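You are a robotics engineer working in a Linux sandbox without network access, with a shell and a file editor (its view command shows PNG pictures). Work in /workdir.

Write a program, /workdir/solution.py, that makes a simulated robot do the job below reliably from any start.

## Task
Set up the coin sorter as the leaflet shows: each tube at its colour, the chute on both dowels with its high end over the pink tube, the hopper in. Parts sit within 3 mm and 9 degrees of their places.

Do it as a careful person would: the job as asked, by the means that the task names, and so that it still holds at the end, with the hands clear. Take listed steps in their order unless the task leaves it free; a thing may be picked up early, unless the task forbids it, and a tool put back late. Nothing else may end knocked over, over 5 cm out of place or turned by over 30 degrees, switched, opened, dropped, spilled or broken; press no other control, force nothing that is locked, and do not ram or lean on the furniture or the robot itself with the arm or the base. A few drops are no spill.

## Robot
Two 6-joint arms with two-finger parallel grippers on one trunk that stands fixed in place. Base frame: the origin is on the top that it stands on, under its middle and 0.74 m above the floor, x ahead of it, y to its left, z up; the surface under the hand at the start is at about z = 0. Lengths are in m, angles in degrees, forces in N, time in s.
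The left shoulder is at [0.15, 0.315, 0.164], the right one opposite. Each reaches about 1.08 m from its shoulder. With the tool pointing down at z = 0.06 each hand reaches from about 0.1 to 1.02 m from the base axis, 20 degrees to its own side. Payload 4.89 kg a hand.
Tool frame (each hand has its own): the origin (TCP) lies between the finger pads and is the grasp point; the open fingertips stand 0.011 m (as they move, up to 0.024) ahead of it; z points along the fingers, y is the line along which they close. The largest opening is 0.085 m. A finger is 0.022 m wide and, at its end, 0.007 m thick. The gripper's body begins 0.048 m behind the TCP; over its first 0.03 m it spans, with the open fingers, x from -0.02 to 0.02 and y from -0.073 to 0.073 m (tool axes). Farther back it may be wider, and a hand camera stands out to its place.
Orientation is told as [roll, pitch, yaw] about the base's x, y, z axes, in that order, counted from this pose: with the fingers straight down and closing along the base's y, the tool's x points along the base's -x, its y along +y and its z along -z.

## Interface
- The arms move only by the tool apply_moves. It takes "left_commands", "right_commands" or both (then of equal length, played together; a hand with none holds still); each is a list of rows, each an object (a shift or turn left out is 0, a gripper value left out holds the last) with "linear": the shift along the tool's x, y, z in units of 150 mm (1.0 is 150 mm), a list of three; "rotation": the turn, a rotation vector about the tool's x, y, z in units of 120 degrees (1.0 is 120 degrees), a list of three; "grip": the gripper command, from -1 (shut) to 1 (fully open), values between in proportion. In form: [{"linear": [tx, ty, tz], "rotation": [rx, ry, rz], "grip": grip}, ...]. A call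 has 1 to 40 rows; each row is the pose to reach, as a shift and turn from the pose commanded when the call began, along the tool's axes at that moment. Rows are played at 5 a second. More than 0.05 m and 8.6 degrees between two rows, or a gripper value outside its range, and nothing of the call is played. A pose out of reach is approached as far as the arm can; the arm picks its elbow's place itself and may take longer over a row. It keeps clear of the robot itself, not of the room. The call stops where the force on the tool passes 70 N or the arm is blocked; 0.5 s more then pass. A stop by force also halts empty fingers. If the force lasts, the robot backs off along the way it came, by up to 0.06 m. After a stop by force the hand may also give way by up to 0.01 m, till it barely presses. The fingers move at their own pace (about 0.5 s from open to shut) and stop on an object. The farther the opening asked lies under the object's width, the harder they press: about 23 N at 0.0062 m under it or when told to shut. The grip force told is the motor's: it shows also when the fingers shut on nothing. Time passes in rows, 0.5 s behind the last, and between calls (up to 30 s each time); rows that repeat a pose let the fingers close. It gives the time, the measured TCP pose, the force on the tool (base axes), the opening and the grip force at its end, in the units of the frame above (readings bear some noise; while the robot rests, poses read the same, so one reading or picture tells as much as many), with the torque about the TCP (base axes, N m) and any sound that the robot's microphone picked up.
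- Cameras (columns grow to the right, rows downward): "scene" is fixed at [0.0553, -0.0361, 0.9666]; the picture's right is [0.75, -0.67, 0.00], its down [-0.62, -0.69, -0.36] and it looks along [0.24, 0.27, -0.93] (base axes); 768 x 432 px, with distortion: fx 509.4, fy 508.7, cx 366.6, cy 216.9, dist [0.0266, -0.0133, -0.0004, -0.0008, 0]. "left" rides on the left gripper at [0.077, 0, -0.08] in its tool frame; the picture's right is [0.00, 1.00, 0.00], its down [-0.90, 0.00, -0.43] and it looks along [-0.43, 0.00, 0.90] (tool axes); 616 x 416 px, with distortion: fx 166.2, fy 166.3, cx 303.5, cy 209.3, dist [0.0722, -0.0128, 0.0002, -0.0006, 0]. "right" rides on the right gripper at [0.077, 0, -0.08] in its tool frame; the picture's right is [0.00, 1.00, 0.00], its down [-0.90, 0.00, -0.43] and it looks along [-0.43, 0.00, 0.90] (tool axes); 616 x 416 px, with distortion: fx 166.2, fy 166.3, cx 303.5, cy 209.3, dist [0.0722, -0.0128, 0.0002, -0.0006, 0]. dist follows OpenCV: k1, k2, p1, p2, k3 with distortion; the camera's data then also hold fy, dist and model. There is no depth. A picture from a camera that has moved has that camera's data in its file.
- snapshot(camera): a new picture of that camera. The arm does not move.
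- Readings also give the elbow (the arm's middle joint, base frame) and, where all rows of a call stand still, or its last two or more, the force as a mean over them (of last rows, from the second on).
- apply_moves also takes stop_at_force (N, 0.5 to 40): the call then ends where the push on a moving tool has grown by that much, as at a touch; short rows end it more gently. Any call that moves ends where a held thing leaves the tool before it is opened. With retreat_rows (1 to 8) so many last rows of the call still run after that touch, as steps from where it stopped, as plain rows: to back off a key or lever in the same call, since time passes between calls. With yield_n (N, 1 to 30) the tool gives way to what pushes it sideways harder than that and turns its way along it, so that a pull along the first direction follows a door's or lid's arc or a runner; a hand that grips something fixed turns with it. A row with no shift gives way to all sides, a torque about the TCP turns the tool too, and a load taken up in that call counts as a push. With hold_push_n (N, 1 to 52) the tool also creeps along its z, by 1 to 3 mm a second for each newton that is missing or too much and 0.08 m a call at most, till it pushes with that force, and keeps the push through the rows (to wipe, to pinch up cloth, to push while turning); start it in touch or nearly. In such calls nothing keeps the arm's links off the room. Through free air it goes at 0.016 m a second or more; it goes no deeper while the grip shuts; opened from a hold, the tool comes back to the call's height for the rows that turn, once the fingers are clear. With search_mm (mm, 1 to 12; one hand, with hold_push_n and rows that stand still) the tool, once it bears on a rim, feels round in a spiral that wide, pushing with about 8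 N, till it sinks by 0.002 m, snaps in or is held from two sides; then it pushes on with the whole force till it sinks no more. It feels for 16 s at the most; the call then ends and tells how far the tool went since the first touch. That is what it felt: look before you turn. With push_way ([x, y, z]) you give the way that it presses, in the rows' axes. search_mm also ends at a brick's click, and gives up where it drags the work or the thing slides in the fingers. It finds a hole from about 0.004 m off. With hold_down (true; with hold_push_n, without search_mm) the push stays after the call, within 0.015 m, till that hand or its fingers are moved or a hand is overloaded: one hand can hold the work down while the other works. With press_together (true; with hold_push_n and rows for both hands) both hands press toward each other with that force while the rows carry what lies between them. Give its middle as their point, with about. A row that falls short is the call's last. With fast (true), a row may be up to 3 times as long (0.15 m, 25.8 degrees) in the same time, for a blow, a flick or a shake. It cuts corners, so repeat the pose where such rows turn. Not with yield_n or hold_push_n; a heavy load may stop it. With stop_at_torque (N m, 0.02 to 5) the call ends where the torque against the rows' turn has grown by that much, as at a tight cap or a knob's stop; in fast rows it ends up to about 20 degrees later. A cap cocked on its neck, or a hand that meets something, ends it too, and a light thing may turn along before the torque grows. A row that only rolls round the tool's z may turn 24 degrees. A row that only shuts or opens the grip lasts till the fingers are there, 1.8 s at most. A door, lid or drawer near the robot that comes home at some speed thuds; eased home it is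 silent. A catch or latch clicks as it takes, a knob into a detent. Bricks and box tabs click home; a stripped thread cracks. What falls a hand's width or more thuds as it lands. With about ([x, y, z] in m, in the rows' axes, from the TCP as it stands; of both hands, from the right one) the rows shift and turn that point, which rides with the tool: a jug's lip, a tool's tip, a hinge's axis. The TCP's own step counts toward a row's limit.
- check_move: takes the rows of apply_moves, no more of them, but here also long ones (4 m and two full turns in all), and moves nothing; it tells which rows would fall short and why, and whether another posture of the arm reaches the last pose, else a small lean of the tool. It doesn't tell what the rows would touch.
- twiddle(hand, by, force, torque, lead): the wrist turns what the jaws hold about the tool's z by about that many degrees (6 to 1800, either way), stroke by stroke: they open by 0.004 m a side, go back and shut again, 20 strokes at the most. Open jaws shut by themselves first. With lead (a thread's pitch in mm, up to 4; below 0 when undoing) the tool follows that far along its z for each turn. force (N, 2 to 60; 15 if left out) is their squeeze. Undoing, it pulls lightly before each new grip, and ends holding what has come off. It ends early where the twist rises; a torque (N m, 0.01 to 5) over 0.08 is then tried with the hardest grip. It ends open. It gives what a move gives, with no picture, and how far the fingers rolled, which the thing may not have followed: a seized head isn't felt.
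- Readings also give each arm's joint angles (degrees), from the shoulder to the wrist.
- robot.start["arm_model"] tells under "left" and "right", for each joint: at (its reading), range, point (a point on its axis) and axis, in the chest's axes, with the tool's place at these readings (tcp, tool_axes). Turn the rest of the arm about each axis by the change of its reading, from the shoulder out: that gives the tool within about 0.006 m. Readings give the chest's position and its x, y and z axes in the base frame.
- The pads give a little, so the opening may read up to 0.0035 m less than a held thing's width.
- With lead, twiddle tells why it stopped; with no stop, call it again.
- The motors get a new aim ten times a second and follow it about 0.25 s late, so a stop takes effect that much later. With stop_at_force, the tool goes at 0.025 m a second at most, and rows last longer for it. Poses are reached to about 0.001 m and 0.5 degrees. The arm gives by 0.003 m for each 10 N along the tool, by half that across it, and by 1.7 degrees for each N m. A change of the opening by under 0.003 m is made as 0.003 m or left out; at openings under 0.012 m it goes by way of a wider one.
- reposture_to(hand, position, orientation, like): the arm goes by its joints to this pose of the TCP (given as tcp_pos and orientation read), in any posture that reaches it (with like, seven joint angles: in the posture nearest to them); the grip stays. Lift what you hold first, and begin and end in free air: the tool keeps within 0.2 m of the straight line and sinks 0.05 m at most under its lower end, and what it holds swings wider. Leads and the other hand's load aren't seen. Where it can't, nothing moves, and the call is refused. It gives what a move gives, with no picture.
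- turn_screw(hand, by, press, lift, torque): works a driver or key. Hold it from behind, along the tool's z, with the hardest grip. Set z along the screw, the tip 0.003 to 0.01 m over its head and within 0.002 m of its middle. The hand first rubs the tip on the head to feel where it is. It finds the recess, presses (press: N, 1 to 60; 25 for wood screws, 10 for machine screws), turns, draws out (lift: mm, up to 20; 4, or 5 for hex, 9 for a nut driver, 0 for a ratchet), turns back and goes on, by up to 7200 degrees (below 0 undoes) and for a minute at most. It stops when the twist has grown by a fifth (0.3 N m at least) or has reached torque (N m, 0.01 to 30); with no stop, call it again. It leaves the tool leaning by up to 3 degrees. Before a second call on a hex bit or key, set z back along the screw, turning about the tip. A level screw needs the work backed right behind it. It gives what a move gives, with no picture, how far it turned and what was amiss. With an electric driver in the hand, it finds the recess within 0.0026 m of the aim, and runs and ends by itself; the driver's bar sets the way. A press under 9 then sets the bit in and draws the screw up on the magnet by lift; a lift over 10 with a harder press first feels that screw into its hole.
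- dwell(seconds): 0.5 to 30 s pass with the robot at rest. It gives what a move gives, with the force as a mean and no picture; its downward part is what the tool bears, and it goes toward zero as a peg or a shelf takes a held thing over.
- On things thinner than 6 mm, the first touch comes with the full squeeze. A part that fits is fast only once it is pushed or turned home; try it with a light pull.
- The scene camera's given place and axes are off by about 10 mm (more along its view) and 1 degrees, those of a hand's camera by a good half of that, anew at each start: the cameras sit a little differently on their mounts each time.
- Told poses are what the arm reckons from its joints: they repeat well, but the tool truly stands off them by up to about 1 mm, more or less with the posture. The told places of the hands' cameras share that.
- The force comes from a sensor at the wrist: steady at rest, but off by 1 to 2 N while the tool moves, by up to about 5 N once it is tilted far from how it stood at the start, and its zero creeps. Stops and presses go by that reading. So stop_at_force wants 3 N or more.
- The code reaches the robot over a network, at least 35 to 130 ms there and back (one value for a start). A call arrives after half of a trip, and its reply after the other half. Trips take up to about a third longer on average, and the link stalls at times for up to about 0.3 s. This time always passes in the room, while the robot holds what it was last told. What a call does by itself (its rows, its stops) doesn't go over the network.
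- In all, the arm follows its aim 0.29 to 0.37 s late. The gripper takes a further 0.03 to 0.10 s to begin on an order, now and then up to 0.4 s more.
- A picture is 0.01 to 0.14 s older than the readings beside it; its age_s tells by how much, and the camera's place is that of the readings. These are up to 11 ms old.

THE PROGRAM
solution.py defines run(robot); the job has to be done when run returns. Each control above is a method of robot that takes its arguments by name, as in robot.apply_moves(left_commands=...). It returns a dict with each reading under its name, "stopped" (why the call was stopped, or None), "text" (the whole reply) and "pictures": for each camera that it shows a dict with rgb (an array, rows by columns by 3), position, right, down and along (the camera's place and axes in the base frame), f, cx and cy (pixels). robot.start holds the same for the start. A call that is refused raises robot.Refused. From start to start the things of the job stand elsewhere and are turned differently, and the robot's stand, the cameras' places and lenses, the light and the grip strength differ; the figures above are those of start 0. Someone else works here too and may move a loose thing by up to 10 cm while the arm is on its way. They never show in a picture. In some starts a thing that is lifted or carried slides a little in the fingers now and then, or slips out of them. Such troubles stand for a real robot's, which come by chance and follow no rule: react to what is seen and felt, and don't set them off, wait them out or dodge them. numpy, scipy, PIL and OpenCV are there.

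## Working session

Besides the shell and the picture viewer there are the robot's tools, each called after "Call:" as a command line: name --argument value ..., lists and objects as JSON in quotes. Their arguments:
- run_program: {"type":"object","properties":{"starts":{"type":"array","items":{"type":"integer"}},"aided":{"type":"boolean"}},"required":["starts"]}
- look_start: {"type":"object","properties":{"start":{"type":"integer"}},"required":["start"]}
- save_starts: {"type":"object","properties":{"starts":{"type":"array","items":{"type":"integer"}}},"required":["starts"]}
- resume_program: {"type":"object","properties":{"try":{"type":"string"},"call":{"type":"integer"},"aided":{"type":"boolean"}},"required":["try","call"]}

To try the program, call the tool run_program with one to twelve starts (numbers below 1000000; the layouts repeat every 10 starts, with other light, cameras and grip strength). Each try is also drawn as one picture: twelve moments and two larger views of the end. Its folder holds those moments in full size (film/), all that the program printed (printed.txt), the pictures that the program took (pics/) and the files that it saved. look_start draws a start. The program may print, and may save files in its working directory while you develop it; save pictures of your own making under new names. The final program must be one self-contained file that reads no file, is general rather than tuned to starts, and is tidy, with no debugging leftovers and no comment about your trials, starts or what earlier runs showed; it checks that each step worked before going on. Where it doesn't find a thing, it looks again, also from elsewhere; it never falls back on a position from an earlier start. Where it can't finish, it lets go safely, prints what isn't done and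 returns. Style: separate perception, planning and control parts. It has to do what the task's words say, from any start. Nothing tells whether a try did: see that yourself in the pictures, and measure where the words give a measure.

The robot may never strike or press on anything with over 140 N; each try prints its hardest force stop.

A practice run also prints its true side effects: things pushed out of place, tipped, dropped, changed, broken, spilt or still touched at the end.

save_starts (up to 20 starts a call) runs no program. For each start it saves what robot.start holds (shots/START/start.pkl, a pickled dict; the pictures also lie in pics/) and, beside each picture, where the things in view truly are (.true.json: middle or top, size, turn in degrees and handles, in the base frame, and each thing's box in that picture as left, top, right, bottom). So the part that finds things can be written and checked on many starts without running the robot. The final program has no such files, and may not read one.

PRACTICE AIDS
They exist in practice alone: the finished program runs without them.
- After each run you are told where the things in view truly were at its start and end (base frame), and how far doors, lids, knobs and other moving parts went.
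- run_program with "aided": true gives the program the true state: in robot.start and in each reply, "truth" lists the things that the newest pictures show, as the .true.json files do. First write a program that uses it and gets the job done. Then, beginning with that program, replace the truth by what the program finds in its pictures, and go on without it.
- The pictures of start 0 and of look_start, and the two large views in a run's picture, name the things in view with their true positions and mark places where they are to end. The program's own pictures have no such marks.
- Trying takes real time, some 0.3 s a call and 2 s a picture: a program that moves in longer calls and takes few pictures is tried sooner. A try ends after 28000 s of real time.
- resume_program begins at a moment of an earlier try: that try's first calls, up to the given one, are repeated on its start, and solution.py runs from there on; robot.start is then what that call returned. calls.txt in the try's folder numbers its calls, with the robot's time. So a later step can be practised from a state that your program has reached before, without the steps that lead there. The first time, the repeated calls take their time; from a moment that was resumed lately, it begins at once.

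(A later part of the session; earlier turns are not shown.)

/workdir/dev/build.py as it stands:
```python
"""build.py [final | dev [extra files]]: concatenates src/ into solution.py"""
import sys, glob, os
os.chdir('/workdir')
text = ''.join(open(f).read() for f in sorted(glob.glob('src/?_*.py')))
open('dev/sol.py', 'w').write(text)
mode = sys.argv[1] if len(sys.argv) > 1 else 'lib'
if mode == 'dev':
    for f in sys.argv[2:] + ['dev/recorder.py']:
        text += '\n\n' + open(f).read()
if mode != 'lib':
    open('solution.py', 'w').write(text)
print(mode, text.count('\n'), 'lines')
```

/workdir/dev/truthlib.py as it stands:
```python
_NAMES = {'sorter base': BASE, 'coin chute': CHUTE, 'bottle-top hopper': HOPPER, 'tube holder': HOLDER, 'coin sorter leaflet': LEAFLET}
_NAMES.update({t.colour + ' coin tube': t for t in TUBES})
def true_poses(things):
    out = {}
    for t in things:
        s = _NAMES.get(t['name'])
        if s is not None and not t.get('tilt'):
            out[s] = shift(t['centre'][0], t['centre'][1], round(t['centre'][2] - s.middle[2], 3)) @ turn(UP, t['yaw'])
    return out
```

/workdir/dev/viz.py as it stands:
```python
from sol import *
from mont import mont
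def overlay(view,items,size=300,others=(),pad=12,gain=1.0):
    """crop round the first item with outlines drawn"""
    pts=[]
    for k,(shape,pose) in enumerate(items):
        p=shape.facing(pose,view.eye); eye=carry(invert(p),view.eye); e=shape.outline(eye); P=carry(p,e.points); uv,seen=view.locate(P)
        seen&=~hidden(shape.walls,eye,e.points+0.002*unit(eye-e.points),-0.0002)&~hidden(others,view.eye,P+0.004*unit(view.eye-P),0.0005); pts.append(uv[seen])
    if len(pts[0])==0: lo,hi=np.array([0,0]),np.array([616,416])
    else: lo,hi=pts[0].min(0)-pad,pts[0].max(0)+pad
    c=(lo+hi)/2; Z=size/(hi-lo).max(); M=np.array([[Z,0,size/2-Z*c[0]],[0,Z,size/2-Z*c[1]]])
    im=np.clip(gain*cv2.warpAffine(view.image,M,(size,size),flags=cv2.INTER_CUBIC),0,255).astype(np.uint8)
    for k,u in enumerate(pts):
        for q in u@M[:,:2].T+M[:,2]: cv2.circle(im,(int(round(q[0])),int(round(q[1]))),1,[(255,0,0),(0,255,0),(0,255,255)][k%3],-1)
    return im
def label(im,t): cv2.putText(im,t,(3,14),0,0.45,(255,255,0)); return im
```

```bash
cd /workdir && cat src/c_perception.py
```

```text
# ======================================================================================
# Perception
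# ======================================================================================

Sighting = namedtuple("Sighting", "pose colour support")

# How far a fit may leave its first guess: shifts and turns along the axes of its pivot.
STANDING = np.array([0.01, 0.01, 0.0004, 0.1, 0.1, 8.0])
LOOSE = np.array([0.01, 0.01, 0.004, 6.0, 6.0, 15.0])
PINCHED = np.array([0.006, 0.0005, 0.006, 0.4, 10.0, 0.4])
MOUNTING = np.array([0.006, 0.006, 0.009, 0.8, 0.8, 0.8])

# Colours as log(red / green) and log(blue / green): the palest and the deepest shade, and a spread.
SHADES = {"pink": ((0.36, 0.15), (0.78, 0.31), 0.075), "yellow": ((0.13, -0.48), (0.27, -1.35), 0.075),
          "green": ((-0.21, -0.14), (-0.58, -0.32), 0.08), "blue": ((-0.16, 0.17), (-0.52, 0.31), 0.06),
          "purple": ((0.14, 0.30), (0.36, 0.60), 0.08), "table": ((0.19, -0.09), (0.31, -0.21), 0.04),
          "wood": ((0.11, -0.18), (0.18, -0.27), 0.04), "card": ((0.26, -0.30), (0.42, -0.46), 0.05),
          "grey": ((0.01, 0.02), (0.06, -0.03), 0.045), "print": ((0.48, 0.02), (0.68, 0.14), 0.1)}
NEUTRAL = 0.65
COMMONEST_SHADES = np.array([(0.265, -0.18), (0.15, -0.225), (0.055, -0.02)])
WORK_AREA = np.array([(-0.03, -0.45), (0.66, 0.98)])


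def told_pose(picture):
    axes = np.column_stack([picture["right"], picture["down"], picture["along"]])
    return frame(Rotation.from_matrix(axes).as_matrix(), picture["position"])


def sample(image, pixels, method=cv2.INTER_LINEAR):
    """The image's values at an array of pixels with two leading axes."""
    return cv2.remap(image, pixels.astype(np.float32), None, method, borderMode=cv2.BORDER_REPLICATE)


def chroma_of(image):
    logs = np.log(image + 6)
    return logs[..., ::2] - logs[..., 1:2]


def likeness(chroma, palest, deepest, spread):
    span = np.subtract(deepest, palest, dtype=np.float32)
    offset = chroma - np.float32(palest)
    offset -= np.clip(offset @ span / (span @ span), 0, 1)[..., None] * span
    return np.exp(-0.5 * (offset[..., 0] ** 2 + offset[..., 1] ** 2) / spread ** 2)


class Camera:
    """What has been learnt about one hand's camera: how it truly sits, how sharp it is, and its colour cast."""

    def __init__(self):
        self.correction, self.sharpness = np.eye(4), 1.0
        self.is_calibrated = False
        self.cast, self.colours_seen = None, 0

    def balance(self, image):
        """Finds the cast at which the pictures so far show most table top, light wood and white."""
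        pixels = image[::4, ::4].reshape(-1, 3)
        chroma = chroma_of(pixels[(pixels.mean(1) > 45) & (pixels.max(1) < 245)])
        self.colours_seen += np.histogram2d(*chroma.T, 200, [(-0.8, 0.8)] * 2)[0]
        casts = grid(*[np.arange(-0.2, 0.2, 0.008)] * 2, 0)[:, :2]
        cells = ((casts[:, None] + COMMONEST_SHADES + 0.8) / 0.008).astype(int)
        density = cv2.GaussianBlur(self.colours_seen, (0, 0), 2)[cells[..., 0], cells[..., 1]]
        self.cast = tuple(casts[np.argmax(np.log(density + 1).sum(1))])


def tone_maps(image, cast):
    """One map for each colour: how well the pixels match it, from 0 to 255."""
    chroma, brightness = chroma_of(image) - np.float32(cast), image.mean(-1)
    lit = np.clip((brightness - 8) / 14, 0, 1)
    maps = {tone: lit * likeness(chroma, *SHADES[tone]) for tone in SHADES}
    maps["grey"] *= np.clip((brightness - 30) / 30, 0, 1)
    return np.array([np.uint8(255 * maps[tone]) for tone in TONES[:len(SHADES)]])


class View:
    """One picture, with the geometry to project into it."""

    def __init__(self, picture, camera, opening, robot_solids=()):
        self.camera, self.opening, self.told = camera, opening, told_pose(picture)
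        self.tool = self.told @ invert(CAMERA_MOUNT)
        self.image = cv2.GaussianBlur(picture["rgb"].astype(np.float32), (0, 0), 0.6)
        self.cast = self.maps = None
        if not camera.is_calibrated:
            camera.balance(self.image)
        self.lens = np.array([[picture["f"], 0, picture["cx"]], [0, picture["fy"], picture["cy"]], [0, 0, 1]])
        self.distortion = np.array(picture["dist"], float)
        self.robot_solids = [solid.at(self.tool) for solid in gripper_solids(round(opening, 3))] + list(robot_solids)

    @property
    def pose(self):
        return self.told @ self.camera.correction

    @property
    def eye(self):
        return place_of(self.pose)

    def project(self, points):
        """Pixels of the points, and whether they fall inside the picture."""
        x, y, z = np.moveaxis((points - self.eye) @ self.pose[:3, :3], -1, 0)
        x, y = x / np.maximum(z, 0.01), y / np.maximum(z, 0.01)
        square = np.minimum(x * x + y * y, 5.5)
        k1, k2, p1, p2, _ = self.distortion
        scale = 1 + square * (k1 + k2 * square) + 2 * (p1 * y + p2 * x)
        u = self.lens[0, 0] * (x * scale + p2 * square) + self.lens[0, 2]
        v = self.lens[1, 1] * (y * scale + p1 * square) + self.lens[1, 2]
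        height, width = self.image.shape[:2]
        return np.stack([u, v], -1), (z > 0.02) & (u > 2) & (u < width - 3) & (v > 2) & (v < height - 3)

    def rays(self, pixels):
        flat = cv2.undistortPoints(np.asarray(pixels, float).reshape(-1, 1, 2), self.lens, self.distortion)[:, 0]
        return unit(np.c_[flat, np.ones(len(flat))]) @ self.pose[:3, :3].T

    @cached_property
    def robot_depth(self):
        """How far each ray goes before it meets the robot, for every third pixel."""
        rows, columns = np.mgrid[1:self.image.shape[0] + 1:3, 1:self.image.shape[1] + 1:3]
        rays = self.rays(np.stack([columns, rows], -1))
        depth = np.full(len(rays), np.inf)
        for solid in self.robot_solids:
            toward = solid.corners - self.eye
            near = rays @ unit(toward.mean(0)) > min((unit(toward) @ unit(toward.mean(0))).min(), 1) - 0.03
            depth[near] = np.minimum(depth[near], solid.entry(self.eye, rays[near], 0.002))
        return depth.reshape(rows.shape)

    def locate(self, points):
        """Pixels of the points, and whether they are in the picture and not behind the robot."""
        pixels, inside = self.project(points)
        cells = (pixels * inside[..., None] + 0.5).astype(int) // 3
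        return pixels, inside & (length(points - self.eye) < self.robot_depth[cells[..., 1], cells[..., 0]])

    @property
    def tones(self):
        if self.cast != self.camera.cast:
            self.cast, self.maps = self.camera.cast, tone_maps(self.image, self.camera.cast)
        return self.maps

    def shows(self, tones, threshold):
        """The mask of the pixels that match one of the colours."""
        return self.tones[[TONES.index(tone) for tone in tones]].max(0) > 255 * threshold


def find_edges(view, pixels, normals, tones, reach):
    """For each pixel, the offset along its normal of the likeliest edge, and how clear that is."""
    steps = np.arange(-np.ceil(reach.max()) - 2.5, np.ceil(reach.max()) + 2.6, 0.5)
    track = pixels[:, None] + steps[:, None] * normals[:, None]
    sideways = normals[:, None, ::-1] * (1, -1)
    profile = sum(sample(view.image, track + side * sideways, cv2.INTER_CUBIC) for side in (-1, 0, 1)) / 3
    light = profile.mean(-1)
    response = length(profile[:, 4:-2] - profile[:, 2:-4]) / np.sqrt(3)
    ridge = tones == TONES.index("ridge")
    response[ridge] = np.minimum(light[:, 3:-3] - light[:, 6:], light[:, 3:-3] - light[:, :-6])[ridge] * 0.2
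    response[ridge] += (0.8 * light[:, 3:-3] - 0.4 * (light[:, 6:] + light[:, :-6]))[ridge]
    clarity = np.clip(response / (3 + 0.07 * light[:, 3:-3]) - 0.4, 0, 1.5)
    for tone in set(tones) - {TONES.index("any"), TONES.index("ridge")}:
        if TONES[tone] in SHADES:
            values = sample(view.tones[tone], track[tones == tone]) / 255
        else:
            values = np.log(np.abs(light[tones == tone]) + 12) * (1 if TONES[tone] == "light" else -1)
        clarity[tones == tone] *= np.clip(0.25 + 5 * (values[:, 6:] - values[:, :-6]), 0, 1)
    before, here, after = response[:, :-2], response[:, 1:-1], response[:, 2:]
    offsets = steps[4:-4] + 0.25 * (before - after) / np.minimum(before - 2 * here + after, -1e-6)
    clarity = clarity[:, 1:-1] * (here >= before) * (here > after) * (np.abs(offsets) < 1.3 * reach[:, None])
    best = np.arange(len(pixels)), np.argmax(clarity * np.exp(-np.square(steps[4:-4] / reach[:, None])), 1)
    return offsets[best], np.minimum(clarity[best], 1)


def edge_errors(shape, pose, view, others, reach):
    """Visible outline points, the gradient of their offset in pixels, that offset and its weight."""
    pose = shape.facing(pose, view.eye)
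    eye = carry(invert(pose), view.eye)
    edges = shape.outline(eye)
    points, along, inward, tones = moved_edges(pose, edges)
    pixels, seen = view.locate(points)
    seen &= ~hidden(shape.walls, eye, edges.points + 0.002 * unit(eye - edges.points), -0.0002)
    seen &= ~hidden(others, view.eye, points + 0.004 * unit(view.eye - points), 0.0005)
    if seen.sum() < 4:
        return None
    points, along, inward, tones, pixels = (values[seen] for values in (points, along, inward, tones, pixels))
    slopes = (view.project(points[:, None] + 1e-5 * np.eye(3))[0] - pixels[:, None]) / 1e-5
    normals = unit(np.einsum("nij,ni->nj", slopes, along))[:, ::-1] * (1, -1)
    gradients = np.einsum("nij,nj->ni", slopes, normals)
    flip = np.where(dot(gradients, inward) < 0, -1, 1)[:, None]
    reach = np.clip(reach * length(gradients), 1.3, 12)
    offsets, clarity = find_edges(view, pixels, normals * flip, tones, reach)
    return points, gradients * flip, offsets, clarity / (1 + np.square(3 * offsets / reach))


def leverage(pivot, points, gradients):
    """How offsets change with a small shift and turn of the points about the pivot."""
    points, gradients = carry(invert(pivot), points), gradients @ pivot[:3, :3]
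    return np.c_[gradients, np.radians(np.cross(points, gradients))]


def fit(shape, pose, views, slack, others=(), pivot=None, reach=0.006, calibrate=False):
    """Moves a pose till the shape's outline lies on the pictures' edges.

    Gives the pose and the share of the outline that was found. With `calibrate` the camera's
    place on the hand is fitted along with it.
    """
    pivot = shift(*carry(pose, shape.middle)) if pivot is None else pivot
    camera, total, support = views[0].camera, np.zeros(6), 0.0
    for scale in (1, 0.8, 0.6, 0.4, 0.25, 0.15, 0.1, 0.1):
        measured = [(view, edge_errors(shape, pose, view, others, scale * reach)) for view in views]
        measured = [(view, *errors) for view, errors in measured if errors]
        if not measured:
            return pose, 0.0
        rates = np.vstack([np.c_[leverage(pivot, points, gradients), -leverage(view.pose, points, gradients)]
                           for view, points, gradients, _, _ in measured])
        offsets, weights = (np.concatenate([entry[i] for entry in measured]) for i in (3, 4))
        stiffness = np.r_[slack, MOUNTING * (1 if calibrate else 1e-4)] ** -2.0
        pull = stiffness * np.r_[total, step_of(camera.correction) * calibrate]
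        weighted = rates.T * weights / (0.5 + scale) ** 2
        step = np.linalg.solve(weighted @ rates + np.diag(stiffness), weighted @ offsets - pull)
        pose, total = pivot @ motion(step[:6]) @ invert(pivot) @ pose, total + step[:6]
        support = weights.sum() / (len(weights) + 8) / np.mean([view.camera.sharpness for view in views])
        if calibrate:
            camera.correction = camera.correction @ motion(step[6:])
    return pose, support


def colour_match(shape, poses, views, others=(), doubt=0.3):
    """For each pose, how well the pictures show the shape's colours there and not around it.

    A coloured patch that no picture shows counts as a match of `doubt`.
    """
    if len(poses) > 1200:
        return np.concatenate([colour_match(shape, half, views, others, doubt) for half in np.array_split(poses, 2)])
    points = np.vstack([patch.points for patch in shape.patches])
    member = np.repeat(np.eye(len(shape.patches)), [len(patch.points) for patch in shape.patches], 0)
    tones, wanted, weights = np.array([(TONES.index(p.tone), p.wanted, p.weight) for p in shape.patches]).T
    hits, counts = np.zeros((2, len(poses), len(weights)))
    for view in views:
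        facing = shape.facing(poses, view.eye)
        places = carry(facing, points)
        pixels, seen = view.locate(places)
        seen &= ~hidden(others, view.eye, places + 0.004 * unit(view.eye - places))
        eyes = carry(invert(facing), view.eye[None])
        seen &= ~hidden(shape.walls, eyes, points + 0.002 * unit(eyes - points), -0.0003)
        columns, rows = np.moveaxis((pixels * seen[..., None] + 0.5).astype(int), -1, 0)
        trust = seen * np.minimum(0.35 / length(places - view.eye), 1.5) ** 2
        hits += (trust * view.tones[(member @ tones).astype(int), rows, columns]) @ member / 255
        counts += trust @ member
    shares = (np.where(wanted, hits, counts - hits) + 0.2 * np.where(wanted, doubt, 0.75)) / (counts + 0.2)
    return np.exp(np.log(0.05 + 0.95 * shares) @ weights / weights.sum())


def room_round(points, solids):
    """How far points are from the nearest of the solids."""
    return np.min([np.full(points.shape[:-1], np.inf)] + [solid.distance(points) for solid in solids], 0)


def guesses(shape, views, others, area, rests, props, random):
    """Poses in the area that put one of the shape's coloured spots on a pixel of that colour.

    They are poses of rest or, if props are given, tilted ones at any height at which those could hold them up.
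    """
    askew = bool(props)
    patches = [patch for patch in shape.patches if patch.wanted and patch.weight >= 0.4]
    count = (5000 if shape.is_round else 16000) * (1 + askew) // (len(views) * len(patches))
    poses = []
    for view, patch in product(views, patches):
        mask = np.float32(view.shows([patch.tone], 0.45))
        if not mask.any():
            continue
        chances = 1 / np.sqrt(cv2.blur(mask, (31, 31))[mask > 0])
        rays = view.rays(random.choice(np.argwhere(mask)[:, ::-1], (6 + 12 * askew) * count, p=chances / chances.sum()))
        tilts = motion(random.normal(size=(len(rays), 6)) * (0, 0, 0, 22, 22, 0) * askew)
        spun = turn(UP, random.uniform(0, 360, len(rays))) @ tilts @ random.choice(rests, len(rays))
        spots = np.einsum("nij,nj->ni", spun[:, :3, :3], random.choice(patch.points, len(rays))) + place_of(spun)
        heights = random.triangular(0, 0.02, 0.26, len(rays)) if askew else spots[:, 2]
        places = view.eye + rays * ((heights - view.eye[2]) / np.minimum(rays[:, 2], -1e-3))[:, None]
        placed = frame(position=places - spots) @ spun
        middles = carry(placed, shape.middle[None])[:, 0]
        usable = np.all((middles[:, :2] > area[0]) & (middles[:, :2] < area[1]), 1) & (heights < view.eye[2])
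        placed, places, middles = placed[usable], places[usable], middles[usable]
        lowest = carry(placed, shape.body[0].corners)[..., 2].min(1)
        if askew:
            usable = (lowest > -0.008) & (room_round(middles, props) < 0.7 * shape.radius_round + 0.01)
        else:
            usable = (room_round(middles * (1, 1, 0), others) < 0.001) == (lowest > 0.002)
        usable[usable] = ~hidden(others, view.eye, places[usable] + 0.004 * UP)
        agreeing = votes(views, places[usable], others, lambda other: other.shows([patch.tone], 0.3))[0]
        poses += list(placed[usable][np.argsort(-agreeing * askew, kind="stable")[:count]])
    return np.array(poses)


def distinct(shape, poses, scores, count, cell):
    """The best poses, no two of which put the shape's two ends into the same cells."""
    order = np.argsort(-scores)
    ends = (0.06 * UP, 0 * UP) if shape.is_round else (0.05 * AHEAD, -0.05 * AHEAD)
    cells = carry(poses[order], ends).reshape(len(poses), -1) // cell
    return poses[order[np.sort(np.unique(cells, axis=0, return_index=True)[1])[:count]]]


def scattered(shape, poses, count, spreads, random):
    """Each pose, followed by random neighbours of it that make up the count."""
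    poses = np.repeat(poses, count, 0)
    steps = random.normal(size=(len(poses), 6)) * spreads
    steps[::count] = 0
    pivots = frame(position=carry(poses, shape.middle[None])[:, 0])
    return pivots @ motion(steps) @ invert(pivots) @ poses


def search(shape, views, others, area, rests, props=()):
    """The best sighting of a thing that rests somewhere in the area or, if props are given, leans on those; or None."""
    random, askew = np.random.default_rng(2), bool(props)
    poses = guesses(shape, views, others, area, np.array(rests), props, random)
    if len(poses) == 0:
        return None
    freedom = np.outer((1, 60 / length(shape.skin).max()), (1, 1, 1)).ravel() * (1, 1, askew, askew, askew, 1)
    freedom[3:5] *= 2
    for spread, kept in ((0.008, 120), (0.006, 80), (0.004, 60), (0.003, 40), (0.002, 40), (0.001, 30)):
        poses = distinct(shape, poses, colour_match(shape, poses, views), kept, 0.02)
        poses = scattered(shape, poses, 1200 // kept, spread * freedom, random)
    poses = distinct(shape, poses, colour_match(shape, poses, views), 30, 0.02)
    poses = distinct(shape, poses, colour_match(shape, poses, views, others), 20 if askew else 8, 0.02)
    if not askew:
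        return max((sight(shape, pose, views, others, STANDING) for pose in poses), key=merit)
    for kept in (4, 2, 1):
        sightings = [sight(shape, pose, views, others, LOOSE) for pose in poses]
        sightings = sorted(sightings, key=merit, reverse=True)[:kept]
        poses = np.array([sighting.pose for sighting in sightings])
        poses = scattered(shape, poses, 16 // kept, 0.005 * freedom, random)
    skin = carry(sightings[0].pose, shape.skin)
    return sightings[0] if skin[:, 2].min() > -0.004 and room_round(skin, others).min() < 0.004 else None


def sight(shape, pose, views, others, slack, pivot=None, reach=0.005):
    pose, support = fit(shape, pose, views, slack, others, pivot, reach)
    return Sighting(pose, colour_match(shape, pose[None], views, others, NEUTRAL)[0], support)


def merit(sighting):
    return sighting.colour * (0.3 + sighting.support) if sighting else 0.0


def around(place, reach=0.13):
    return place[:2] + np.c_[[-reach, reach]]


def exposure(shape, pose, view, others):
    """The share of the thing that a picture could show, less for a thing that is far off."""
    points = carry(pose, shape.skin[::max(len(shape.skin) // 60, 1)])
    seen = view.locate(points)[1] & ~hidden(others, view.eye, points + 0.004 * unit(view.eye - points))
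    return np.mean(seen * np.minimum(0.3 / length(points - view.eye), 1) ** 2)


def votes(views, points, others, mask_of):
    """For each point, in how many views it falls on the mask, and how many show it at all."""
    hits, counts = np.zeros((2, *points.shape[:-1]))
    for view in views:
        pixels, seen = view.locate(points)
        seen[seen] = ~hidden(others, view.eye, points[seen], 0.005)
        columns, rows = np.moveaxis((pixels * seen[..., None] + 0.5).astype(int), -1, 0)
        hits, counts = hits + seen * mask_of(view)[rows, columns], counts + seen
    return hits, counts


def find_clutter(views, known):
    """Tall columns round upright, coloured things that are no part of the job."""
    def coloured(view):
        return cv2.dilate(np.uint8(view.shows(COLOURS, 0.4)), np.ones((5, 5)))

    feet = grid(*(np.arange(low, high, 0.01) for low, high in WORK_AREA.T), 0)
    hits, counts = votes(views, feet[:, None] + grid(0, 0, np.linspace(0.055, 0.115, 5)), known, coloured)
    feet = feet[np.all((hits >= 2) & (hits > 0.75 * counts), 1) & (room_round(feet + 0.05 * UP, known) > 0.03)]
    cells = np.unique(feet[:, :2] // 0.08, axis=0, return_inverse=True)[1]
    rims = np.vstack([ring(0.018, 0, 8), ring(0.018, 0.24, 8)])[:, None]
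    return [Solid(*(feet[cells == cell] + rims)) for cell in set(cells) if np.sum(cells == cell) > 1]


def find_bare_spots(views, known):
    """Places with nothing but table top and known things all round them."""
    spots = grid(*(np.arange(low + 0.1, high, 0.03) for low, high in WORK_AREA.T), 0)
    around = np.vstack([ring(0.02, 0, 8), ring(0.045, 0, 16), ring(0, 0, 1)])
    hits, counts = votes(views, spots[:, None] + around, known, lambda view: view.shows(("table", "grey"), 0.13))
    covered = room_round(spots[:, None] + around, known) < 0.025
    return spots[np.all((hits > 0.6 * counts) | covered, 1)]


class Tracker:
    """Keeps the scene in step with what the hands' cameras show."""

    PROMISING, CONVINCING, STRIKING = 0.27, 0.36, 0.45

    def __init__(self, scene):
        self.scene = scene

    def others(self, shape):
        return self.scene.solids(shape)

    def find(self, shape, views, area=WORK_AREA, fallen=False, bar=CONVINCING, screens=()):
        """Searches the views for a thing, leaving out what lies behind the screens; tells whether it was found."""
        others = self.scene.solids(*self.scene.riders(shape)) + list(screens)
        kinds = [shape.stands, shape.falls] if fallen and shape.falls else [shape.stands]
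        looks = self.scene.looks(shape)
        sightings = [search(look, views, others, area, rests) for look, rests in product(looks, kinds)]
        if shape in self.scene.poses:
            sightings += [sight(look, self.scene.poses[shape], views, others, STANDING) for look in looks]
        best = max(sightings, key=merit)
        if len(kinds) > 1 and len(views) > 1:
            props = self.scene.solids(LEAFLET, *self.scene.riders(shape))
            leaning = max((search(shape, views, others, area, rests, props) for rests in kinds), key=merit)
            best = leaning if merit(leaning) > max(1.1 * merit(best) + 0.04, bar + 0.07) else best
        if merit(best) > bar:
            self.scene.put(shape, best.pose)
        return merit(best) > bar

    def follow(self, shape, views, sighting):
        """Searches round a thing that shows poorly where it was; tells whether it shows clearly better elsewhere."""
        whole = self.scene.whole(shape)
        margin, least = (0.08, self.CONVINCING) if len(views) > 1 else (0.2, self.STRIKING)
        return self.find(whole, views, around(self.scene.middle(whole)), True, max(merit(sighting) + margin, least))

    def confirm(self, shape, views):
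        """Refines the pose of a thing that should be in the views, following it if it was moved."""
        sighting = sight(shape, self.scene.poses[shape], views, self.others(shape), STANDING)
        if merit(sighting) < self.CONVINCING + 0.06 and self.follow(shape, views, sighting):
            return True
        if merit(sighting) > self.CONVINCING:
            self.scene.put(shape, sighting.pose)
        return merit(sighting) > self.CONVINCING

    def watch(self, view, *left_out):
        """Follows loose things that the view shows to have left their places."""
        for shape, pose in list(self.scene.poses.items()):
            others = self.others(shape)
            if shape in left_out or shape in self.scene.seated or exposure(shape, pose, view, others) < 0.5:
                continue
            if colour_match(shape, pose[None], [view], others, NEUTRAL)[0] < 0.45:
                self.follow(shape, [view], sight(shape, pose, [view], others, STANDING / 100))

    def calibrate(self, views):
        """Fits the camera's place on the hand to views of the base; tells whether they all agree."""
        camera, others = views[0].camera, self.others(BASE)
        sightings = [search(BASE, [view], others, around(self.scene.middle(BASE)), BASE.stands) for view in views]
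        found = [(sighting, view) for sighting, view in zip(sightings, views) if merit(sighting) > self.CONVINCING]
        if len(found) < 3:
            return False
        rates = np.vstack([np.c_[np.eye(2), -view.told[:2, :2]] for _, view in found] + [0.1 * np.eye(4)[2:]])
        places = np.concatenate([sighting.pose[:2, 3] for sighting, _ in found] + [(0, 0)])
        place, offset = np.split(np.linalg.lstsq(rates, places)[0], 2)
        camera.correction = shift(*offset)
        pose = frame(max(sightings, key=merit).pose[:3, :3], (*place, 0))
        for _ in range(2):
            pose = fit(BASE, pose, views, STANDING * (1, 1, 2, 1, 1, 1), others, reach=0.008, calibrate=True)[0]
        supports = [fit(BASE, pose, [view], STANDING / 100, others)[1] for view in views]
        camera.is_calibrated = min(supports) > 0.3
        if camera.is_calibrated:
            camera.sharpness = min(np.mean(supports) / 0.72, 1)
            self.scene.put(BASE, pose)
        else:
            camera.correction = np.eye(4)
        return camera.is_calibrated

    def held(self, load, view):
        """The load as it now sits in the fingers, where it may have slid down or swung."""
        part, tool = load.shape.gripped(view.opening), view.tool
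        kept = sight(part, tool @ load.pose, [view], (), PINCHED / 1000, tool)
        best = sight(part, kept.pose, [view], (), PINCHED, tool, 0.003)
        if best.support < 0.45:
            sweep = np.degrees(0.008 / np.abs(carry(load.pose, part.skin)).max())
            slid = [shift(z=-drop) @ tool @ turn(LEFT, sweep * steps) @ load.pose
                    for drop, steps in product((0, 0.005, 0.01, 0.016, 0.023), range(-5, 6))]
            far = max((sight(part, pose, [view], (), PINCHED, tool) for pose in slid), key=merit)
            best = far if far.support > best.support + 0.12 else best
        has_slid = best.support > kept.support + 0.1 and merit(best) > self.CONVINCING
        self.scene.poses[load.shape] = (best if has_slid else kept).pose
        return load._replace(pose=invert(tool) @ self.scene.poses[load.shape])

    def sits(self, part, views):
        """Whether the views show the part in its seat."""
        sighting = views and sight(part, self.scene.seat(part), views, self.others(part), STANDING)
        return merit(sighting) > self.CONVINCING and self.scene.is_at_seat(part, sighting.pose)
```

```bash
cd /workdir && cat dev/lg.py dev/ed.py dev/tr.py; ls runs | tail -30
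```

```text
from sol import *
import pickle,glob,sys
from viz import *
exec(open('/workdir/dev/truthlib.py').read())
SH={s.name:s for s in [BASE,HOLDER,CHUTE,HOPPER,LEAFLET]+TUBES}
class Run:
    def __init__(s,name):
        s.dir=sorted(glob.glob('/workdir/runs/%s*'%name))[0]; s.start,s.log,s.notes=pickle.load(open(s.dir+'/log.pkl','rb')); s.by={n['i']+1:n for n in s.notes}
    def view(s,k,late=False):
        n=s.by[k]; cam=Camera(); m=[x for x in s.notes if x['side']==n['side']][-1] if late else n
        cam.correction=m['corr']; cam.cast=tuple(n['cast']); cam.is_calibrated=True; return View(s.log[k-1][2]['pictures'][n['side']],cam,n['opening'])
    def poses(s,k):
        "beliefs after picture k"
        later=[j for j in s.by if j>k]; return {SH[a]:b for a,b in s.by[later[0] if later else k]['poses'].items()}
    def before(s,k): return {SH[a]:b for a,b in s.by[k]['poses'].items()}
    def raw(s,k): return {_NAMES[t['name']]:t for t in s.log[k-1][2].get('truth',()) if t['name'] in _NAMES}
    def truth(s,k): return true_poses(s.log[k-1][2].get('truth',()))
    def pic(s,k): return label(np.ascontiguousarray(s.log[k-1][2]['pictures'][s.by[k]['side']]['rgb']).copy(),str(k))
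if __name__=='__main__':
    r=Run(sys.argv[1]); mont([r.pic(int(k)) for k in sys.argv[2:]],3 if len(sys.argv)>6 else 2)
def sub(fn, a, b, n=1):
    import glob
    fn=glob.glob('/workdir/src/%s_*.py'%fn)[0] if len(fn)==1 else fn
    t=open(fn).read(); assert t.count(a)>=1, (fn,a); assert n!=1 or t.count(a)==1,(t.count(a),a); open(fn,'w').write(t.replace(a,b))
def cut(fn, a, b, new=''):
    """replace from marker a up to (not including) marker b"""
    import glob
    fn=glob.glob('/workdir/src/%s_*.py'%fn)[0] if len(fn)==1 else fn
    t=open(fn).read(); assert t.count(a)==1,(t.count(a),a); i=t.index(a); j=len(t) if b is None else t.index(b,i+len(a)); open(fn,'w').write(t[:i]+new+t[j:])
import sys,glob,re
for n in sys.argv[1:]:
  for d in sorted(glob.glob('/workdir/runs/%s*'%n)):
    try: L=open(d+'/trace.txt').read().split('\n')
    except Exception: print(d,'no trace',open(d+'/printed.txt').read()[-400:]); continue
    k=0; out=[]
    for l in L:
        m=re.match(r'\s+\[(\d+)\]',l)
        if m: k=m.group(1)
        if l.startswith(('Trouble','Not done','The coin','Traceback','DROP')) or 'RELAY' in l: out.append('[%s]%s'%(k,l.replace('Trouble: the','').replace('   approach','').replace(' slipped out of the fingers.',' SLIP')[:62]))
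    print(d.split('/')[-1],' '.join(out[:16]),'...' if len(out)>16 else '')
025_start101
025_start102
025_start103
025_start104
025_start105
025_start106
025_start107
025_start108
025_start109
026_start103
027_start40
028_start41
029_start60
029_start61
029_start62
029_start63
029_start64
029_start65
029_start66
029_start67
029_start68
029_start69
030_start70
030_start71
030_start72
030_start73
030_start74
030_start75
030_start76
030_start77
```

```bash
cd /workdir && python dev/build.py && grep -n "" runs/030_start76/trace.txt | sed -n '/\[2[45][0-9]\]/,/\[31[0-9]\]/p' | cut -c1-220 | head -120
```

```text
lib 1968 lines
117:   [242] held chute c0.74 s0.39 m0.51 err -0.6 -0.1 -0.8 yaw -0.46 tilt 0.1/1 slid [ 0.  0. -0.]
118:   [242] confirm base True c0.76 s0.47 m0.58 err -0.8 0.5 0.5 yaw 0.45
119:   [246] held chute c0.73 s0.38 m0.49 err 0.1 -0.1 -1.7 yaw -0.50 tilt 0.0/1 slid [-0. -0. -0.]
120:   BIAS 1.4 mm
121:   [249] t454 left {'stop_at_force': 4} [0.4175, 0.4081, 0.1415] F [-0.7, -0.1, -0.3] w 0.0432 stopped in row 8 (left hand): the force on the tool changed  []
122:   [250] t458 left {'stop_at_force': 8} [0.4176, 0.4083, 0.1245] F [-1.6, 0.3, 1.2] w 0.0432 stopped in row 15 (left hand): the force on the tool changed []
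123:   let go chute over seat -1.8
124:   [253] sits chute True c0.82 s0.47 m0.64 err -0.3 0.2 0.6 yaw 0.35
125:hopper
126:   approach hopper left cost 4.0 tilt 15/15 seat 7s
127:   [257] confirm hopper True c0.82 s0.63 m0.77 err -0.0 0.3 -0.1
128:   [259] t472 left {'stop_at_force': 5} [0.0775, 0.2385, 0.0509] F [-0.7, 0.1, 0.1] w 0.0699  []
129:   [260] confirm hopper True c0.75 s0.46 m0.57 err -0.0 -0.2 0.1
130:   [264] held hopper c0.79 s0.33 m0.50 err -0.6 0.3 0.9 slid [-0. -0.  0.]
131:   [268] held hopper c0.67 s0.03 m0.23 err -0.3 8.3 -22.3 tilt 0.2/5 slid [0. 0. 0.]
132:   [268] confirm chute True c0.80 s0.61 m0.73 err -0.5 0.3 0.7 yaw 0.29
133:   [272] held hopper c0.62 s0.03 m0.20 err 0.5 9.0 -22.1 tilt 0.5/5 slid [-0. -0.  0.]
134:   [272] confirm chute True c0.77 s0.46 m0.58 err -0.4 0.3 0.5 yaw 0.32
135:   BIAS 1.8 mm
136:   [275] t497 left {'stop_at_force': 4} [0.4235, 0.4765, 0.2066] F [-1.6, 0.0, 0.6] w 0.0524  []
137:   [277] held hopper c0.66 s0.04 m0.23 err -0.0 8.8 -22.1 tilt 0.1/5 slid [-0. -0.  0.]
138:   [280] held hopper c0.68 s0.05 m0.24 err 0.7 8.7 -22.1 tilt 0.1/5 slid [-0. -0.  0.]
139:   [280] confirm chute True c0.81 s0.62 m0.74 err -0.5 0.4 0.5 yaw 0.29
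140:   [284] held hopper c0.64 s0.04 m0.22 err 0.2 8.6 -22.0 tilt 0.4/5 slid [-0. -0.  0.]
141:   [284] confirm chute True c0.77 s0.47 m0.59 err -0.3 0.4 0.6 yaw 0.39
142:   BIAS 1.0 mm
143:   [287] t514 left {'stop_at_force': 4} [0.4206, 0.4786, 0.2066] F [-0.7, 0.6, 0.0] w 0.0524  []
144:   [289] held hopper c0.67 s0.05 m0.23 err 0.1 8.8 -22.3 tilt 0.3/5 slid [-0. -0.  0.]
145:   [292] held hopper c0.68 s0.04 m0.23 err 0.4 8.3 -21.6 tilt 0.3/5 slid [-0. -0.  0.]
146:   [292] confirm chute True c0.81 s0.61 m0.73 err -0.4 0.2 0.6 yaw 0.28
147:   [296] held hopper c0.63 s0.05 m0.22 err 0.3 8.8 -22.0 tilt 0.3/5 slid [0. 0. 0.]
148:   [296] confirm chute True c0.77 s0.47 m0.60 err -0.2 0.2 0.6 yaw 0.35
149:   BIAS 1.4 mm
150:   [299] t532 left {'stop_at_force': 4} [0.4223, 0.4761, 0.2064] F [-1.0, 0.5, 1.5] w 0.0524  []
151:   [301] held hopper c0.66 s0.04 m0.23 err 0.6 8.4 -22.0 tilt 0.2/5 slid [-0. -0. -0.]
152:Trouble: the hopper does not go in.
153:   [307] held hopper c0.62 s0.06 m0.22 err 8.2 0.7 -21.7 tilt 0.0/5 slid [ 0.  0. -0.]
154:   [309] t554 left {'stop_at_force': 3.5} [0.3693, 0.6395, 0.0433] F [-1.9, 0.8, -0.3] w 0.0524  []
155:   let go hopper over seat -172.4
156:   [312] find hopper 1 False c0.90 s0.18 m0.43 err 4.2 2.5 -1.0 tilt 72.3/75 at [0.406, 0.642, 0.025]  1.1s
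```

```bash
cd /workdir && cat src/d_planning.py
```

```text
# ======================================================================================
# Planning
# ======================================================================================

HOVER = 0.065
SURVEY_HEIGHT = 0.30
ROOMY = 0.03
SEAT_TILT, MAX_TILT = 32, 55
TABLE = Solid.box((-0.3, 1.2), both(1.2), (-0.05, 0))
MAST = [Solid.rod((0, 0, 0), (0, 0, 0.07), 0.058), Solid.box((-0.13, 0.078), both(0.03), (0.06, 0.105)),
        Solid.rod((-0.015, 0, 0.1), (-0.155, 0, 0.8), 0.028)]

# The room's walls are not looked for: the arms stay this side of the work's far edge and of their own feet.
FENCE = [Solid.box((0.68, 1.2), both(1.2), (0, 1.2)), Solid.box(both(1.2), (-1.2, -0.57), (0, 1.2))]

Load = namedtuple("Load", "shape pose width")
Transfer = namedtuple("Transfer", "cost arm load pick place to_seat")


class Arm:
    """Kinematics of one arm in its elbow-up posture.

    The joints are: heading, shoulder, elbow, wrist pitch, wrist swing and tool roll.
    """

    UPPER, FORE, WRIST, OFFSET, HAND = 0.425, 0.392, 0.100, 0.134, 0.242
    LOW, HIGH = np.array([[-168, -92, 14, -62, 25, -173], [168, 109, 158, 269, 155, 173]])
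    GIRTHS = np.array([0.08, 0.052, 0.06, 0.06, 0.072, 0.065, 0.045])
    BEADS = (3, 9, 3, 9, 3, 3, 3)

    def __init__(self, side, shoulder):
        self.side, self.shoulder = side, np.asarray(shoulder, float)
        self.sign = 1 if side == "right" else -1
        self.foot = Solid.rod(self.shoulder * (1, 1, 0), self.shoulder + 0.05 * UP, 0.075)
        self.radii = np.repeat(self.GIRTHS, self.BEADS)
        self.parked = np.array([6, -10, 80, 70, 90, 0.0] if side == "right" else [-110, -38, 104, 66, 90, 0.0])

    def plane(self, heading):
        forward = carry(turn(UP, heading), AHEAD[None])[:, 0]
        return forward, self.sign * np.cross(UP, forward)

    def solve(self, poses):
        """Joint angles for tool poses; rows of NaN where a pose is out of reach."""
        x, z = poses[:, :3, 0], poses[:, :3, 2]
        wrist = place_of(poses) - self.HAND * z - self.shoulder
        aside = np.arcsin(np.minimum(self.OFFSET / length(wrist[:, :2]), 1))
        heading = wrap(bearing(wrist) - self.sign * np.degrees(aside))
        forward, lateral = self.plane(heading)
        slope = np.arctan2(-dot(z, forward), -z[:, 2]) + np.pi / 2
        link = np.sin(slope)[:, None] * forward + np.cos(slope)[:, None] * UP
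        out, high = dot(wrist - self.WRIST * link, forward), (wrist - self.WRIST * link)[:, 2]
        cosine = (out ** 2 + high ** 2 - self.UPPER ** 2 - self.FORE ** 2) / (2 * self.UPPER * self.FORE)
        elbow = np.arccos(np.clip(cosine, -1, 1))
        lift = np.arctan2(out, high) - np.arctan2(self.FORE * np.sin(elbow), self.UPPER + self.FORE * np.cos(elbow))
        roll = np.arctan2(dot(np.cross(x, link), z), -dot(link, x))
        joints = np.c_[heading, np.degrees([lift, elbow, lift + elbow + np.pi / 2 - slope]).T,
                       angle_between(z, lateral), np.degrees(roll)]
        joints[np.any((joints < self.LOW) | (joints > self.HIGH), 1) | (aside > 1.2)] = np.nan
        return joints

    def chain(self, joints):
        """The corner points of the arm and the tool's pose for rows of joint angles."""
        forward, lateral = self.plane(joints[:, 0])
        lift, elbow, pitch, sway, roll = np.radians(joints[:, 1:].T)[..., None]

        def leaning(angle):
            return np.sin(angle) * forward + np.cos(angle) * UP

        link = leaning(lift + elbow - pitch + np.pi / 2)
        z = np.cos(sway) * lateral + np.sin(sway) * leaning(lift + elbow - pitch + np.pi)
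        x = -np.cos(roll) * link - np.sin(roll) * np.cross(z, link)
        aside = self.OFFSET * lateral
        steps = [self.shoulder + 0 * z, aside, self.UPPER * leaning(lift), -aside, self.FORE * leaning(lift + elbow),
                 aside, self.WRIST * link, 0.06 * z]
        corners = np.cumsum(np.stack(steps, 1), 1)
        return corners, frame(np.stack([x, np.cross(z, x), z], -1), corners[:, 6] + self.HAND * z)

    def solids(self, joints):
        corners, tool = self.chain(joints[None])
        links = [Solid.rod(a, b + radius * unit(b - a), radius)
                 for a, b, radius in zip(corners[0], corners[0, 1:], self.GIRTHS)]
        return [self.foot] + links, tool[0]

    def clearance(self, joints, points, obstacles):
        """The least room, up to ROOMY, that the arm and points on its tool have on a way."""
        if np.isnan(joints).any():
            return -np.inf
        corners, tool = self.chain(joints)
        beads = np.concatenate([np.linspace(corners[:, i], corners[:, i + 1], count + 1, axis=1)[:, 1:]
                                for i, count in enumerate(self.BEADS)], 1)
        hand = carry(tool, points)
        own = length(hand[:, ::12, None] - beads[:, None, :9]) - self.radii[:9]
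        room = min(ROOMY, own.min() - 0.01, self.foot.distance(hand[:, ::3]).min())
        for cloud, radii in ((hand.reshape(-1, 3), 0.0), (beads.reshape(-1, 3), np.tile(self.radii, len(joints)))):
            radii = np.broadcast_to(radii, len(cloud))
            x, y, z = cloud.T.copy()
            for solid in obstacles:
                low, high = solid.corners.min(0) - room - radii.max(), solid.corners.max(0) + room + radii.max()
                near = (z < high[2]) & (x > low[0]) & (x < high[0]) & (y > low[1]) & (y < high[1])
                if near.any():
                    room = min(room, (solid.distance(cloud[near]) - radii[near]).min())
                if room < 0:
                    return room
        return room


def raised(pose, height):
    return shift(z=height) @ pose


def withdrawn(pose, distance):
    """The tool pose drawn up as steeply as fingers can be that have a thing between them."""
    closing = pose[..., :3, 1]
    return frame(position=np.asarray(distance)[..., None] * unit(UP - closing * closing[..., 2:])) @ pose


def cheapest(options, count=None):
    """The feasible ones of options that begin with their cost, in its order."""
    return sorted((option for option in options if np.isfinite(option[0])), key=lambda option: option[0])[:count]


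def opening_for(width):
    return round(width + 0.011, 3)


class Planner:
    """Finds ways and grasps for one arm at a time, the other one being parked."""

    def __init__(self, scene, arms):
        self.scene, self.arms = scene, arms
        self.random = np.random.default_rng(1)
        self.setbacks = []
        self.fixed = {}
        for arm, other in (arms, arms[::-1]):
            links, tool = other.solids(other.parked)
            self.fixed[arm] = [Solid.rod((0, 0, 0.02), (0, 0, -0.2), 0.09).at(tool)] + links + MAST + FENCE

    def obstacles(self, arm, *left_out):
        return self.fixed[arm] + self.scene.solids(*left_out) + self.scene.clutter

    def is_roomy(self, arm, pose):
        return arm.clearance(arm.solve(pose[None]), gripper_skin(FULL_OPENING), self.obstacles(arm)) > 0.022

    def routes(self, arm, start, goal, opening, load=None, floor=0.0):
        """Free ways between two tool poses, as lists of poses: up, across and down, lowest first."""
        points = gripper_skin(round(opening, 3))
        if load:
            points = np.vstack([points, carry(load.pose, load.shape.skin)])
        obstacles = self.obstacles(arm, load.shape if load else None) + [TABLE]
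        pitch = 0.028 if load else 0.042
        ends = [arm.clearance(arm.solve(pose[None]), points, obstacles) for pose in (start, goal)]
        if ends[1] < 0 or np.isinf(ends[0]):
            return
        lowest = max(floor, min(start[2, 3], goal[2, 3]))
        for margin, rise in product((0.02, 0.006), (0, 0.025, 0.05, 0.08, 0.12, 0.17, 0.23, 0.3)):
            first, last = (self.highest(arm, pose, lowest + rise) for pose in (start, goal))
            knots = arm.solve(np.array([first, last]))
            legs = [(straight(start, first, 0.015), ends[0]), (straight(last, goal, 0.015), ends[1])]
            if any(arm.clearance(arm.solve(leg), points, obstacles) < min(0.008, room) - 0.002 for leg, room in legs):
                continue
            room = min(margin, *(arm.clearance(knot[None], points, obstacles) for knot in knots))
            if room < max(min(margin, *ends), 0.003):
                continue
            for vias in self.detours(arm, knots):
                joints = np.vstack([self.sweep(arm, a, b, pitch) for a, b in zip(vias, vias[1:])])
                checks = (joints[2:-3:4], margin), (joints[2:-3], margin), (joints[:2], room), (joints[-3:], room)
                if all(arm.clearance(part, points, obstacles) >= least - 0.002 for part, least in checks if len(part)):
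                    yield np.concatenate([straight(start, first, pitch), [first], arm.chain(joints)[1], [last],
                                          straight(last, goal, pitch)])

    @staticmethod
    def highest(arm, pose, height):
        """The pose raised to the height, or as far toward it as the arm reaches."""
        poses = raised(pose, np.linspace(0, max(height - pose[2, 3], 0), 12))
        return poses[max(np.cumprod(~np.isnan(arm.solve(poses)[:, 0])).sum() - 1, 0)]

    def detours(self, arm, knots):
        """The direct way, ways that swing round last or first, and ways that turn over some place near by."""
        yield knots
        for turned, rest in (knots, knots[::-1]):
            yield np.array([knots[0], np.r_[turned[0], rest[1:]], knots[1]])
        tools = arm.chain(knots)[1]
        for _ in range(10):
            share = self.random.uniform(0.1, 0.9)
            place = place_of(tools[0] * (1 - share) + tools[1] * share) + self.random.normal(0, 0.07, 3)
            place[2] = self.random.uniform(*sorted(tools[:, 2, 3]))
            vias = np.repeat(arm.solve((shift(*place) @ TOOL_DOWN)[None]), 2, 0)
            vias[:, 5] = knots[:, 5] + self.random.uniform(0, 0.5, 2) * (knots[::-1, 5] - knots[:, 5])
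            if not np.isnan(vias).any():
                yield np.vstack([knots[0], vias, knots[1]])

    @staticmethod
    def sweep(arm, a, b, pitch):
        """Evenly spaced joint angles after a, close enough together to be played as rows."""
        poses = arm.chain(np.linspace(a, b, 30))[1]
        shifts, turns = gap(poses[:-1], poses[1:])
        count = int(np.ceil(29 * max(shifts.max() / pitch, turns.max() / 7, np.abs(b - a).max() / 232, 0.01)))
        return np.linspace(a, b, count + 1)[1:]

    @staticmethod
    def equivalents(part, pose):
        """The poses that look the same as this one; among those of a lying part, y is level in two."""
        if not part.is_round:
            return pose[None]
        if abs(pose[2, 2]) < 0.99:
            pose = part.facing(pose, place_of(pose) + UP)
        return pose @ turn(UP, np.arange(0, 360, 15))

    def best_stance(self, arm, load, pose, max_tilt=MAX_TILT, roll=None):
        """The cheapest tool pose for holding a part at a pose, with its cost.

        A round part is best left unspun or, if a wrist roll is given, spun to suit that.
        """
        tools = self.equivalents(load.shape, pose) @ invert(load.pose)
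        spins = wrap(np.arange(len(tools)) * 360 / len(tools))
        allowed = (180 - tilt_of(tools) < max_tilt) & (np.abs(tools[:, 2, 1]) < (0.3 if load.shape.is_round else 1))
        if not allowed.any():
            return np.inf, None
        tools, spins = tools[allowed], spins[allowed]
        joints = np.stack([arm.solve(withdrawn(tools, height)) for height in np.linspace(0, HOVER, 4)], 1)
        costs = (180 - tilt_of(tools)) / 12 + np.abs(spins if roll is None else joints[:, 0, 5] - roll) / 180
        costs += np.maximum(np.abs(joints[:, 0, 5]) - 150, 0) / 20 + np.maximum(joints[:, 0, 2] - 150, 0) / 8
        for setback in self.setbacks:
            distances, angles = gap(setback, tools)
            costs += 3 * (distances < 0.01) * (angles < 25)
        best, obstacles = (np.inf, None), self.obstacles(arm, load.shape)
        for i in sorted(np.flatnonzero(~np.isnan(joints).any((1, 2))), key=costs.__getitem__):
            if costs[i] >= best[0]:
                break
            if carry(tools[i], gripper_skin(round(load.width, 3)))[:, 2].min() > 0:
                room = arm.clearance(joints[i], gripper_skin(opening_for(load.width)), obstacles)
                cost = costs[i] + 2 * (1 - room / ROOMY) ** 2 + 4 * max(1 - room / 0.008, 0)
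                if room > 0.001 and cost < best[0]:
                    best = cost, tools[i]
        return best

    def can_descend(self, arm, load, pick):
        joints = arm.solve(withdrawn(pick, np.linspace(0, HOVER, 4)))
        return arm.clearance(joints, gripper_skin(opening_for(load.width)), self.obstacles(arm, load.shape)) > 0

    def free_places(self, part, rests, near, count=12):
        """Poses in which the part would rest on bare table with room round it, the nearest first."""
        headings = np.arange(0, 1 if part.is_round and tilt_of(rests[0]) < 1 else 360, 45)
        spun = np.vstack([turn(UP, headings) @ shift(*-carry(rest, part.middle) * (1, 1, 0)) @ rest for rest in rests])
        solids = self.scene.solids(part) + self.scene.clutter + MAST + [arm.foot for arm in self.arms]
        spots, taken, poses = self.scene.spots, [], []
        for spot in spots[np.argsort(length(spots - near))]:
            if len(taken) == count or any(length(spot - other) < 0.05 for other in taken):
                continue
            points = carry(shift(*spot) @ spun, part.skin[::7])
            room = np.min([solid.distance(points).min(1) for solid in solids], 0)
            overhang = length(points[:, :, None, :2] - spots[:, :2]).min(2).max(1)
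            fitting = spun[(room > 0.03) & (overhang < 0.05)]
            taken += [spot] * min(len(fitting), 1)
            poses += list(shift(*spot) @ fitting)
        return poses

    def resting_places(self, arm, load, tool):
        """Poses on bare table at which a held part can be put down, standing if that can be done."""
        for rests in (load.shape.stands[:1], load.shape.lays):
            poses = self.free_places(load.shape, rests, place_of(tool))
            stances = [self.best_stance(arm, load, pose, MAX_TILT + 5) for pose in poses]
            yield from (place @ load.pose for _, place in cheapest(stances, 5))

    @staticmethod
    def over(part, pose, pick):
        """The pose over a pick at which the fingers are clear of the part, wherever that may have been pushed."""
        near = withdrawn(pick, HOVER)
        return raised(near, max(carry(pose, part.skin)[:, 2].max() + 0.035 - near[2, 3], 0))

    def moves(self, part, arms):
        """Transfers for the part, best first: to its seat, else to a place from which it can be taken there.

        The search goes back from the seat: before it the part may be stood up, and before that laid in the open.
        """
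        source = self.scene.poses[part]
        holds = [(arm, Load(part, invert(hold.pose), hold.width)) for arm in arms for hold in part.grasps]
        takeable = {i for i, hold in enumerate(holds) if self.best_stance(*hold, source)[1] is not None}

        def endings_at(goals, max_tilt):
            stances = [(onward, i, *self.best_stance(*hold, pose, max_tilt))
                       for onward, pose in goals for i, hold in enumerate(holds)]
            return cheapest([(onward + cost, i, place) for onward, i, cost, place in stances])

        def transfers(endings, to_seat):
            for cost, i, place in [ending for ending in endings if ending[1] in takeable][:10]:
                arm, load = holds[i]
                more, pick = self.best_stance(arm, load, source, roll=arm.solve(place[None])[0, 5])
                yield Transfer(cost + more + 0.8 * arms.index(arm), arm, load, pick, place, to_seat)

        def cost_from(pose, endings):
            if gap(pose, source)[0] < 0.03 and angle_between(pose[:3, 2], source[:3, 2]) < 30:
                return np.inf
            onward = {i: cost for cost, i, _ in endings[::-1]}
            return min((cost + self.best_stance(*holds[i], pose)[0] for i, cost in onward.items()), default=np.inf)

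        endings = endings_at([(0.0, self.scene.seat(part))], SEAT_TILT)
        yield from cheapest(transfers(endings, True), 6)
        for rests in (part.stands[:1], part.lays):
            stops = [(cost_from(pose, endings), pose) for pose in self.free_places(part, rests, place_of(source))]
            endings = endings_at(cheapest(stops, 16), MAX_TILT)
            yield from cheapest(transfers(endings, False), 6)


def viewpoint(place, height, heading, aside=0.0):
    """The upright tool pose whose camera looks along a heading at a place, from some way aside."""
    return shift(place[0], place[1], height) @ turn(UP, heading) @ shift(0.07 - aside) @ TOOL_DOWN


def viewpoints(place, heights, headings=(0, 90, -90, 180), aside=0.0):
    return [viewpoint(place, height, heading, aside) for height in heights for heading in headings]


def overviews(side, number):
    """One of three sets of views over the table, from a height at which nothing stands in the way."""
    across = (-0.03, 0.13, 0.29) if side == "right" else (0.65, 0.45, 0.2)
    ahead, heading = ((0.24, 0), (0.36, 60), (0.36, -60))[number]
    return [[viewpoint((x, y), SURVEY_HEIGHT, heading) for x in (ahead, ahead + 0.06)] for y in across]


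def surroundings(place):
    """Views of the table in front of a place and to either side of it."""
    return [viewpoints(place[:2] + offset, (0.2, SURVEY_HEIGHT))
            for offset in ((-0.05, 0.24), (-0.2, 0.12), (-0.2, -0.05), (-0.12, -0.24))]


def lookouts(near):
    """Batches of high views: round a place, from two sides, and then of the whole table."""
    places = grid(np.arange(0.1, 0.6, 0.17), np.arange(-0.3, 0.9, 0.17), 0)[:, :2]
    places = [*(near + ring(0.08, 0, 3)[:, :2]), *sorted(places, key=lambda place: length(place - near))]
    return [[viewpoints(place, (SURVEY_HEIGHT,), headings, 0.04) for place in batch]
            for batch, headings in product((places[:7], places[7:]), ((0, 90, -90, 180), (180, -90, 90, 0)))]


def glances(place, radius=0.035):
    """Close, slanting views of a place from three sides, which keep a radius round it free."""
    heights = max(place[2], 0.02) + radius + np.array([0.065, 0.115, 0.185])
    sides = (0, 30, -30), (110, 80, 150), (-110, -80, -150, 180)
    return [viewpoints(place, heights, headings, 0.08) for headings in sides]


def side_views(base):
    """Two views of the base's long side, which show the tubes under the chute."""
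    across = wrap(bearing(base[:, 1]) + np.array([0, 180]))
    across = across[np.argsort(np.abs(across))]
    return [[viewpoint(carry(base, x * AHEAD), height, heading, aside)
             for heading, aside, height in product(across, (0.16, 0.12, 0.2), (0.17, 0.26))] for x in both(0.06)]


def calibration_poses(base):
    """Views of the base from all sides; each comes with higher ones to fall back on."""
    stances = [(0.06, 0, 0, 0.14), (-0.06, 180, 0, 0.14), (0, 90, 0, 0.15), (0, -90, 0, 0.15),
               (0, 0, 30, 0.17), (0, 180, 30, 0.17)]
    return [[base @ shift(x, 0, z + rise) @ turn(UP, heading) @ turn(LEFT, -pitch) @ TOOL_DOWN
             for rise in (0, 0.04, 0.08)] for x, heading, pitch, z in stances]
```

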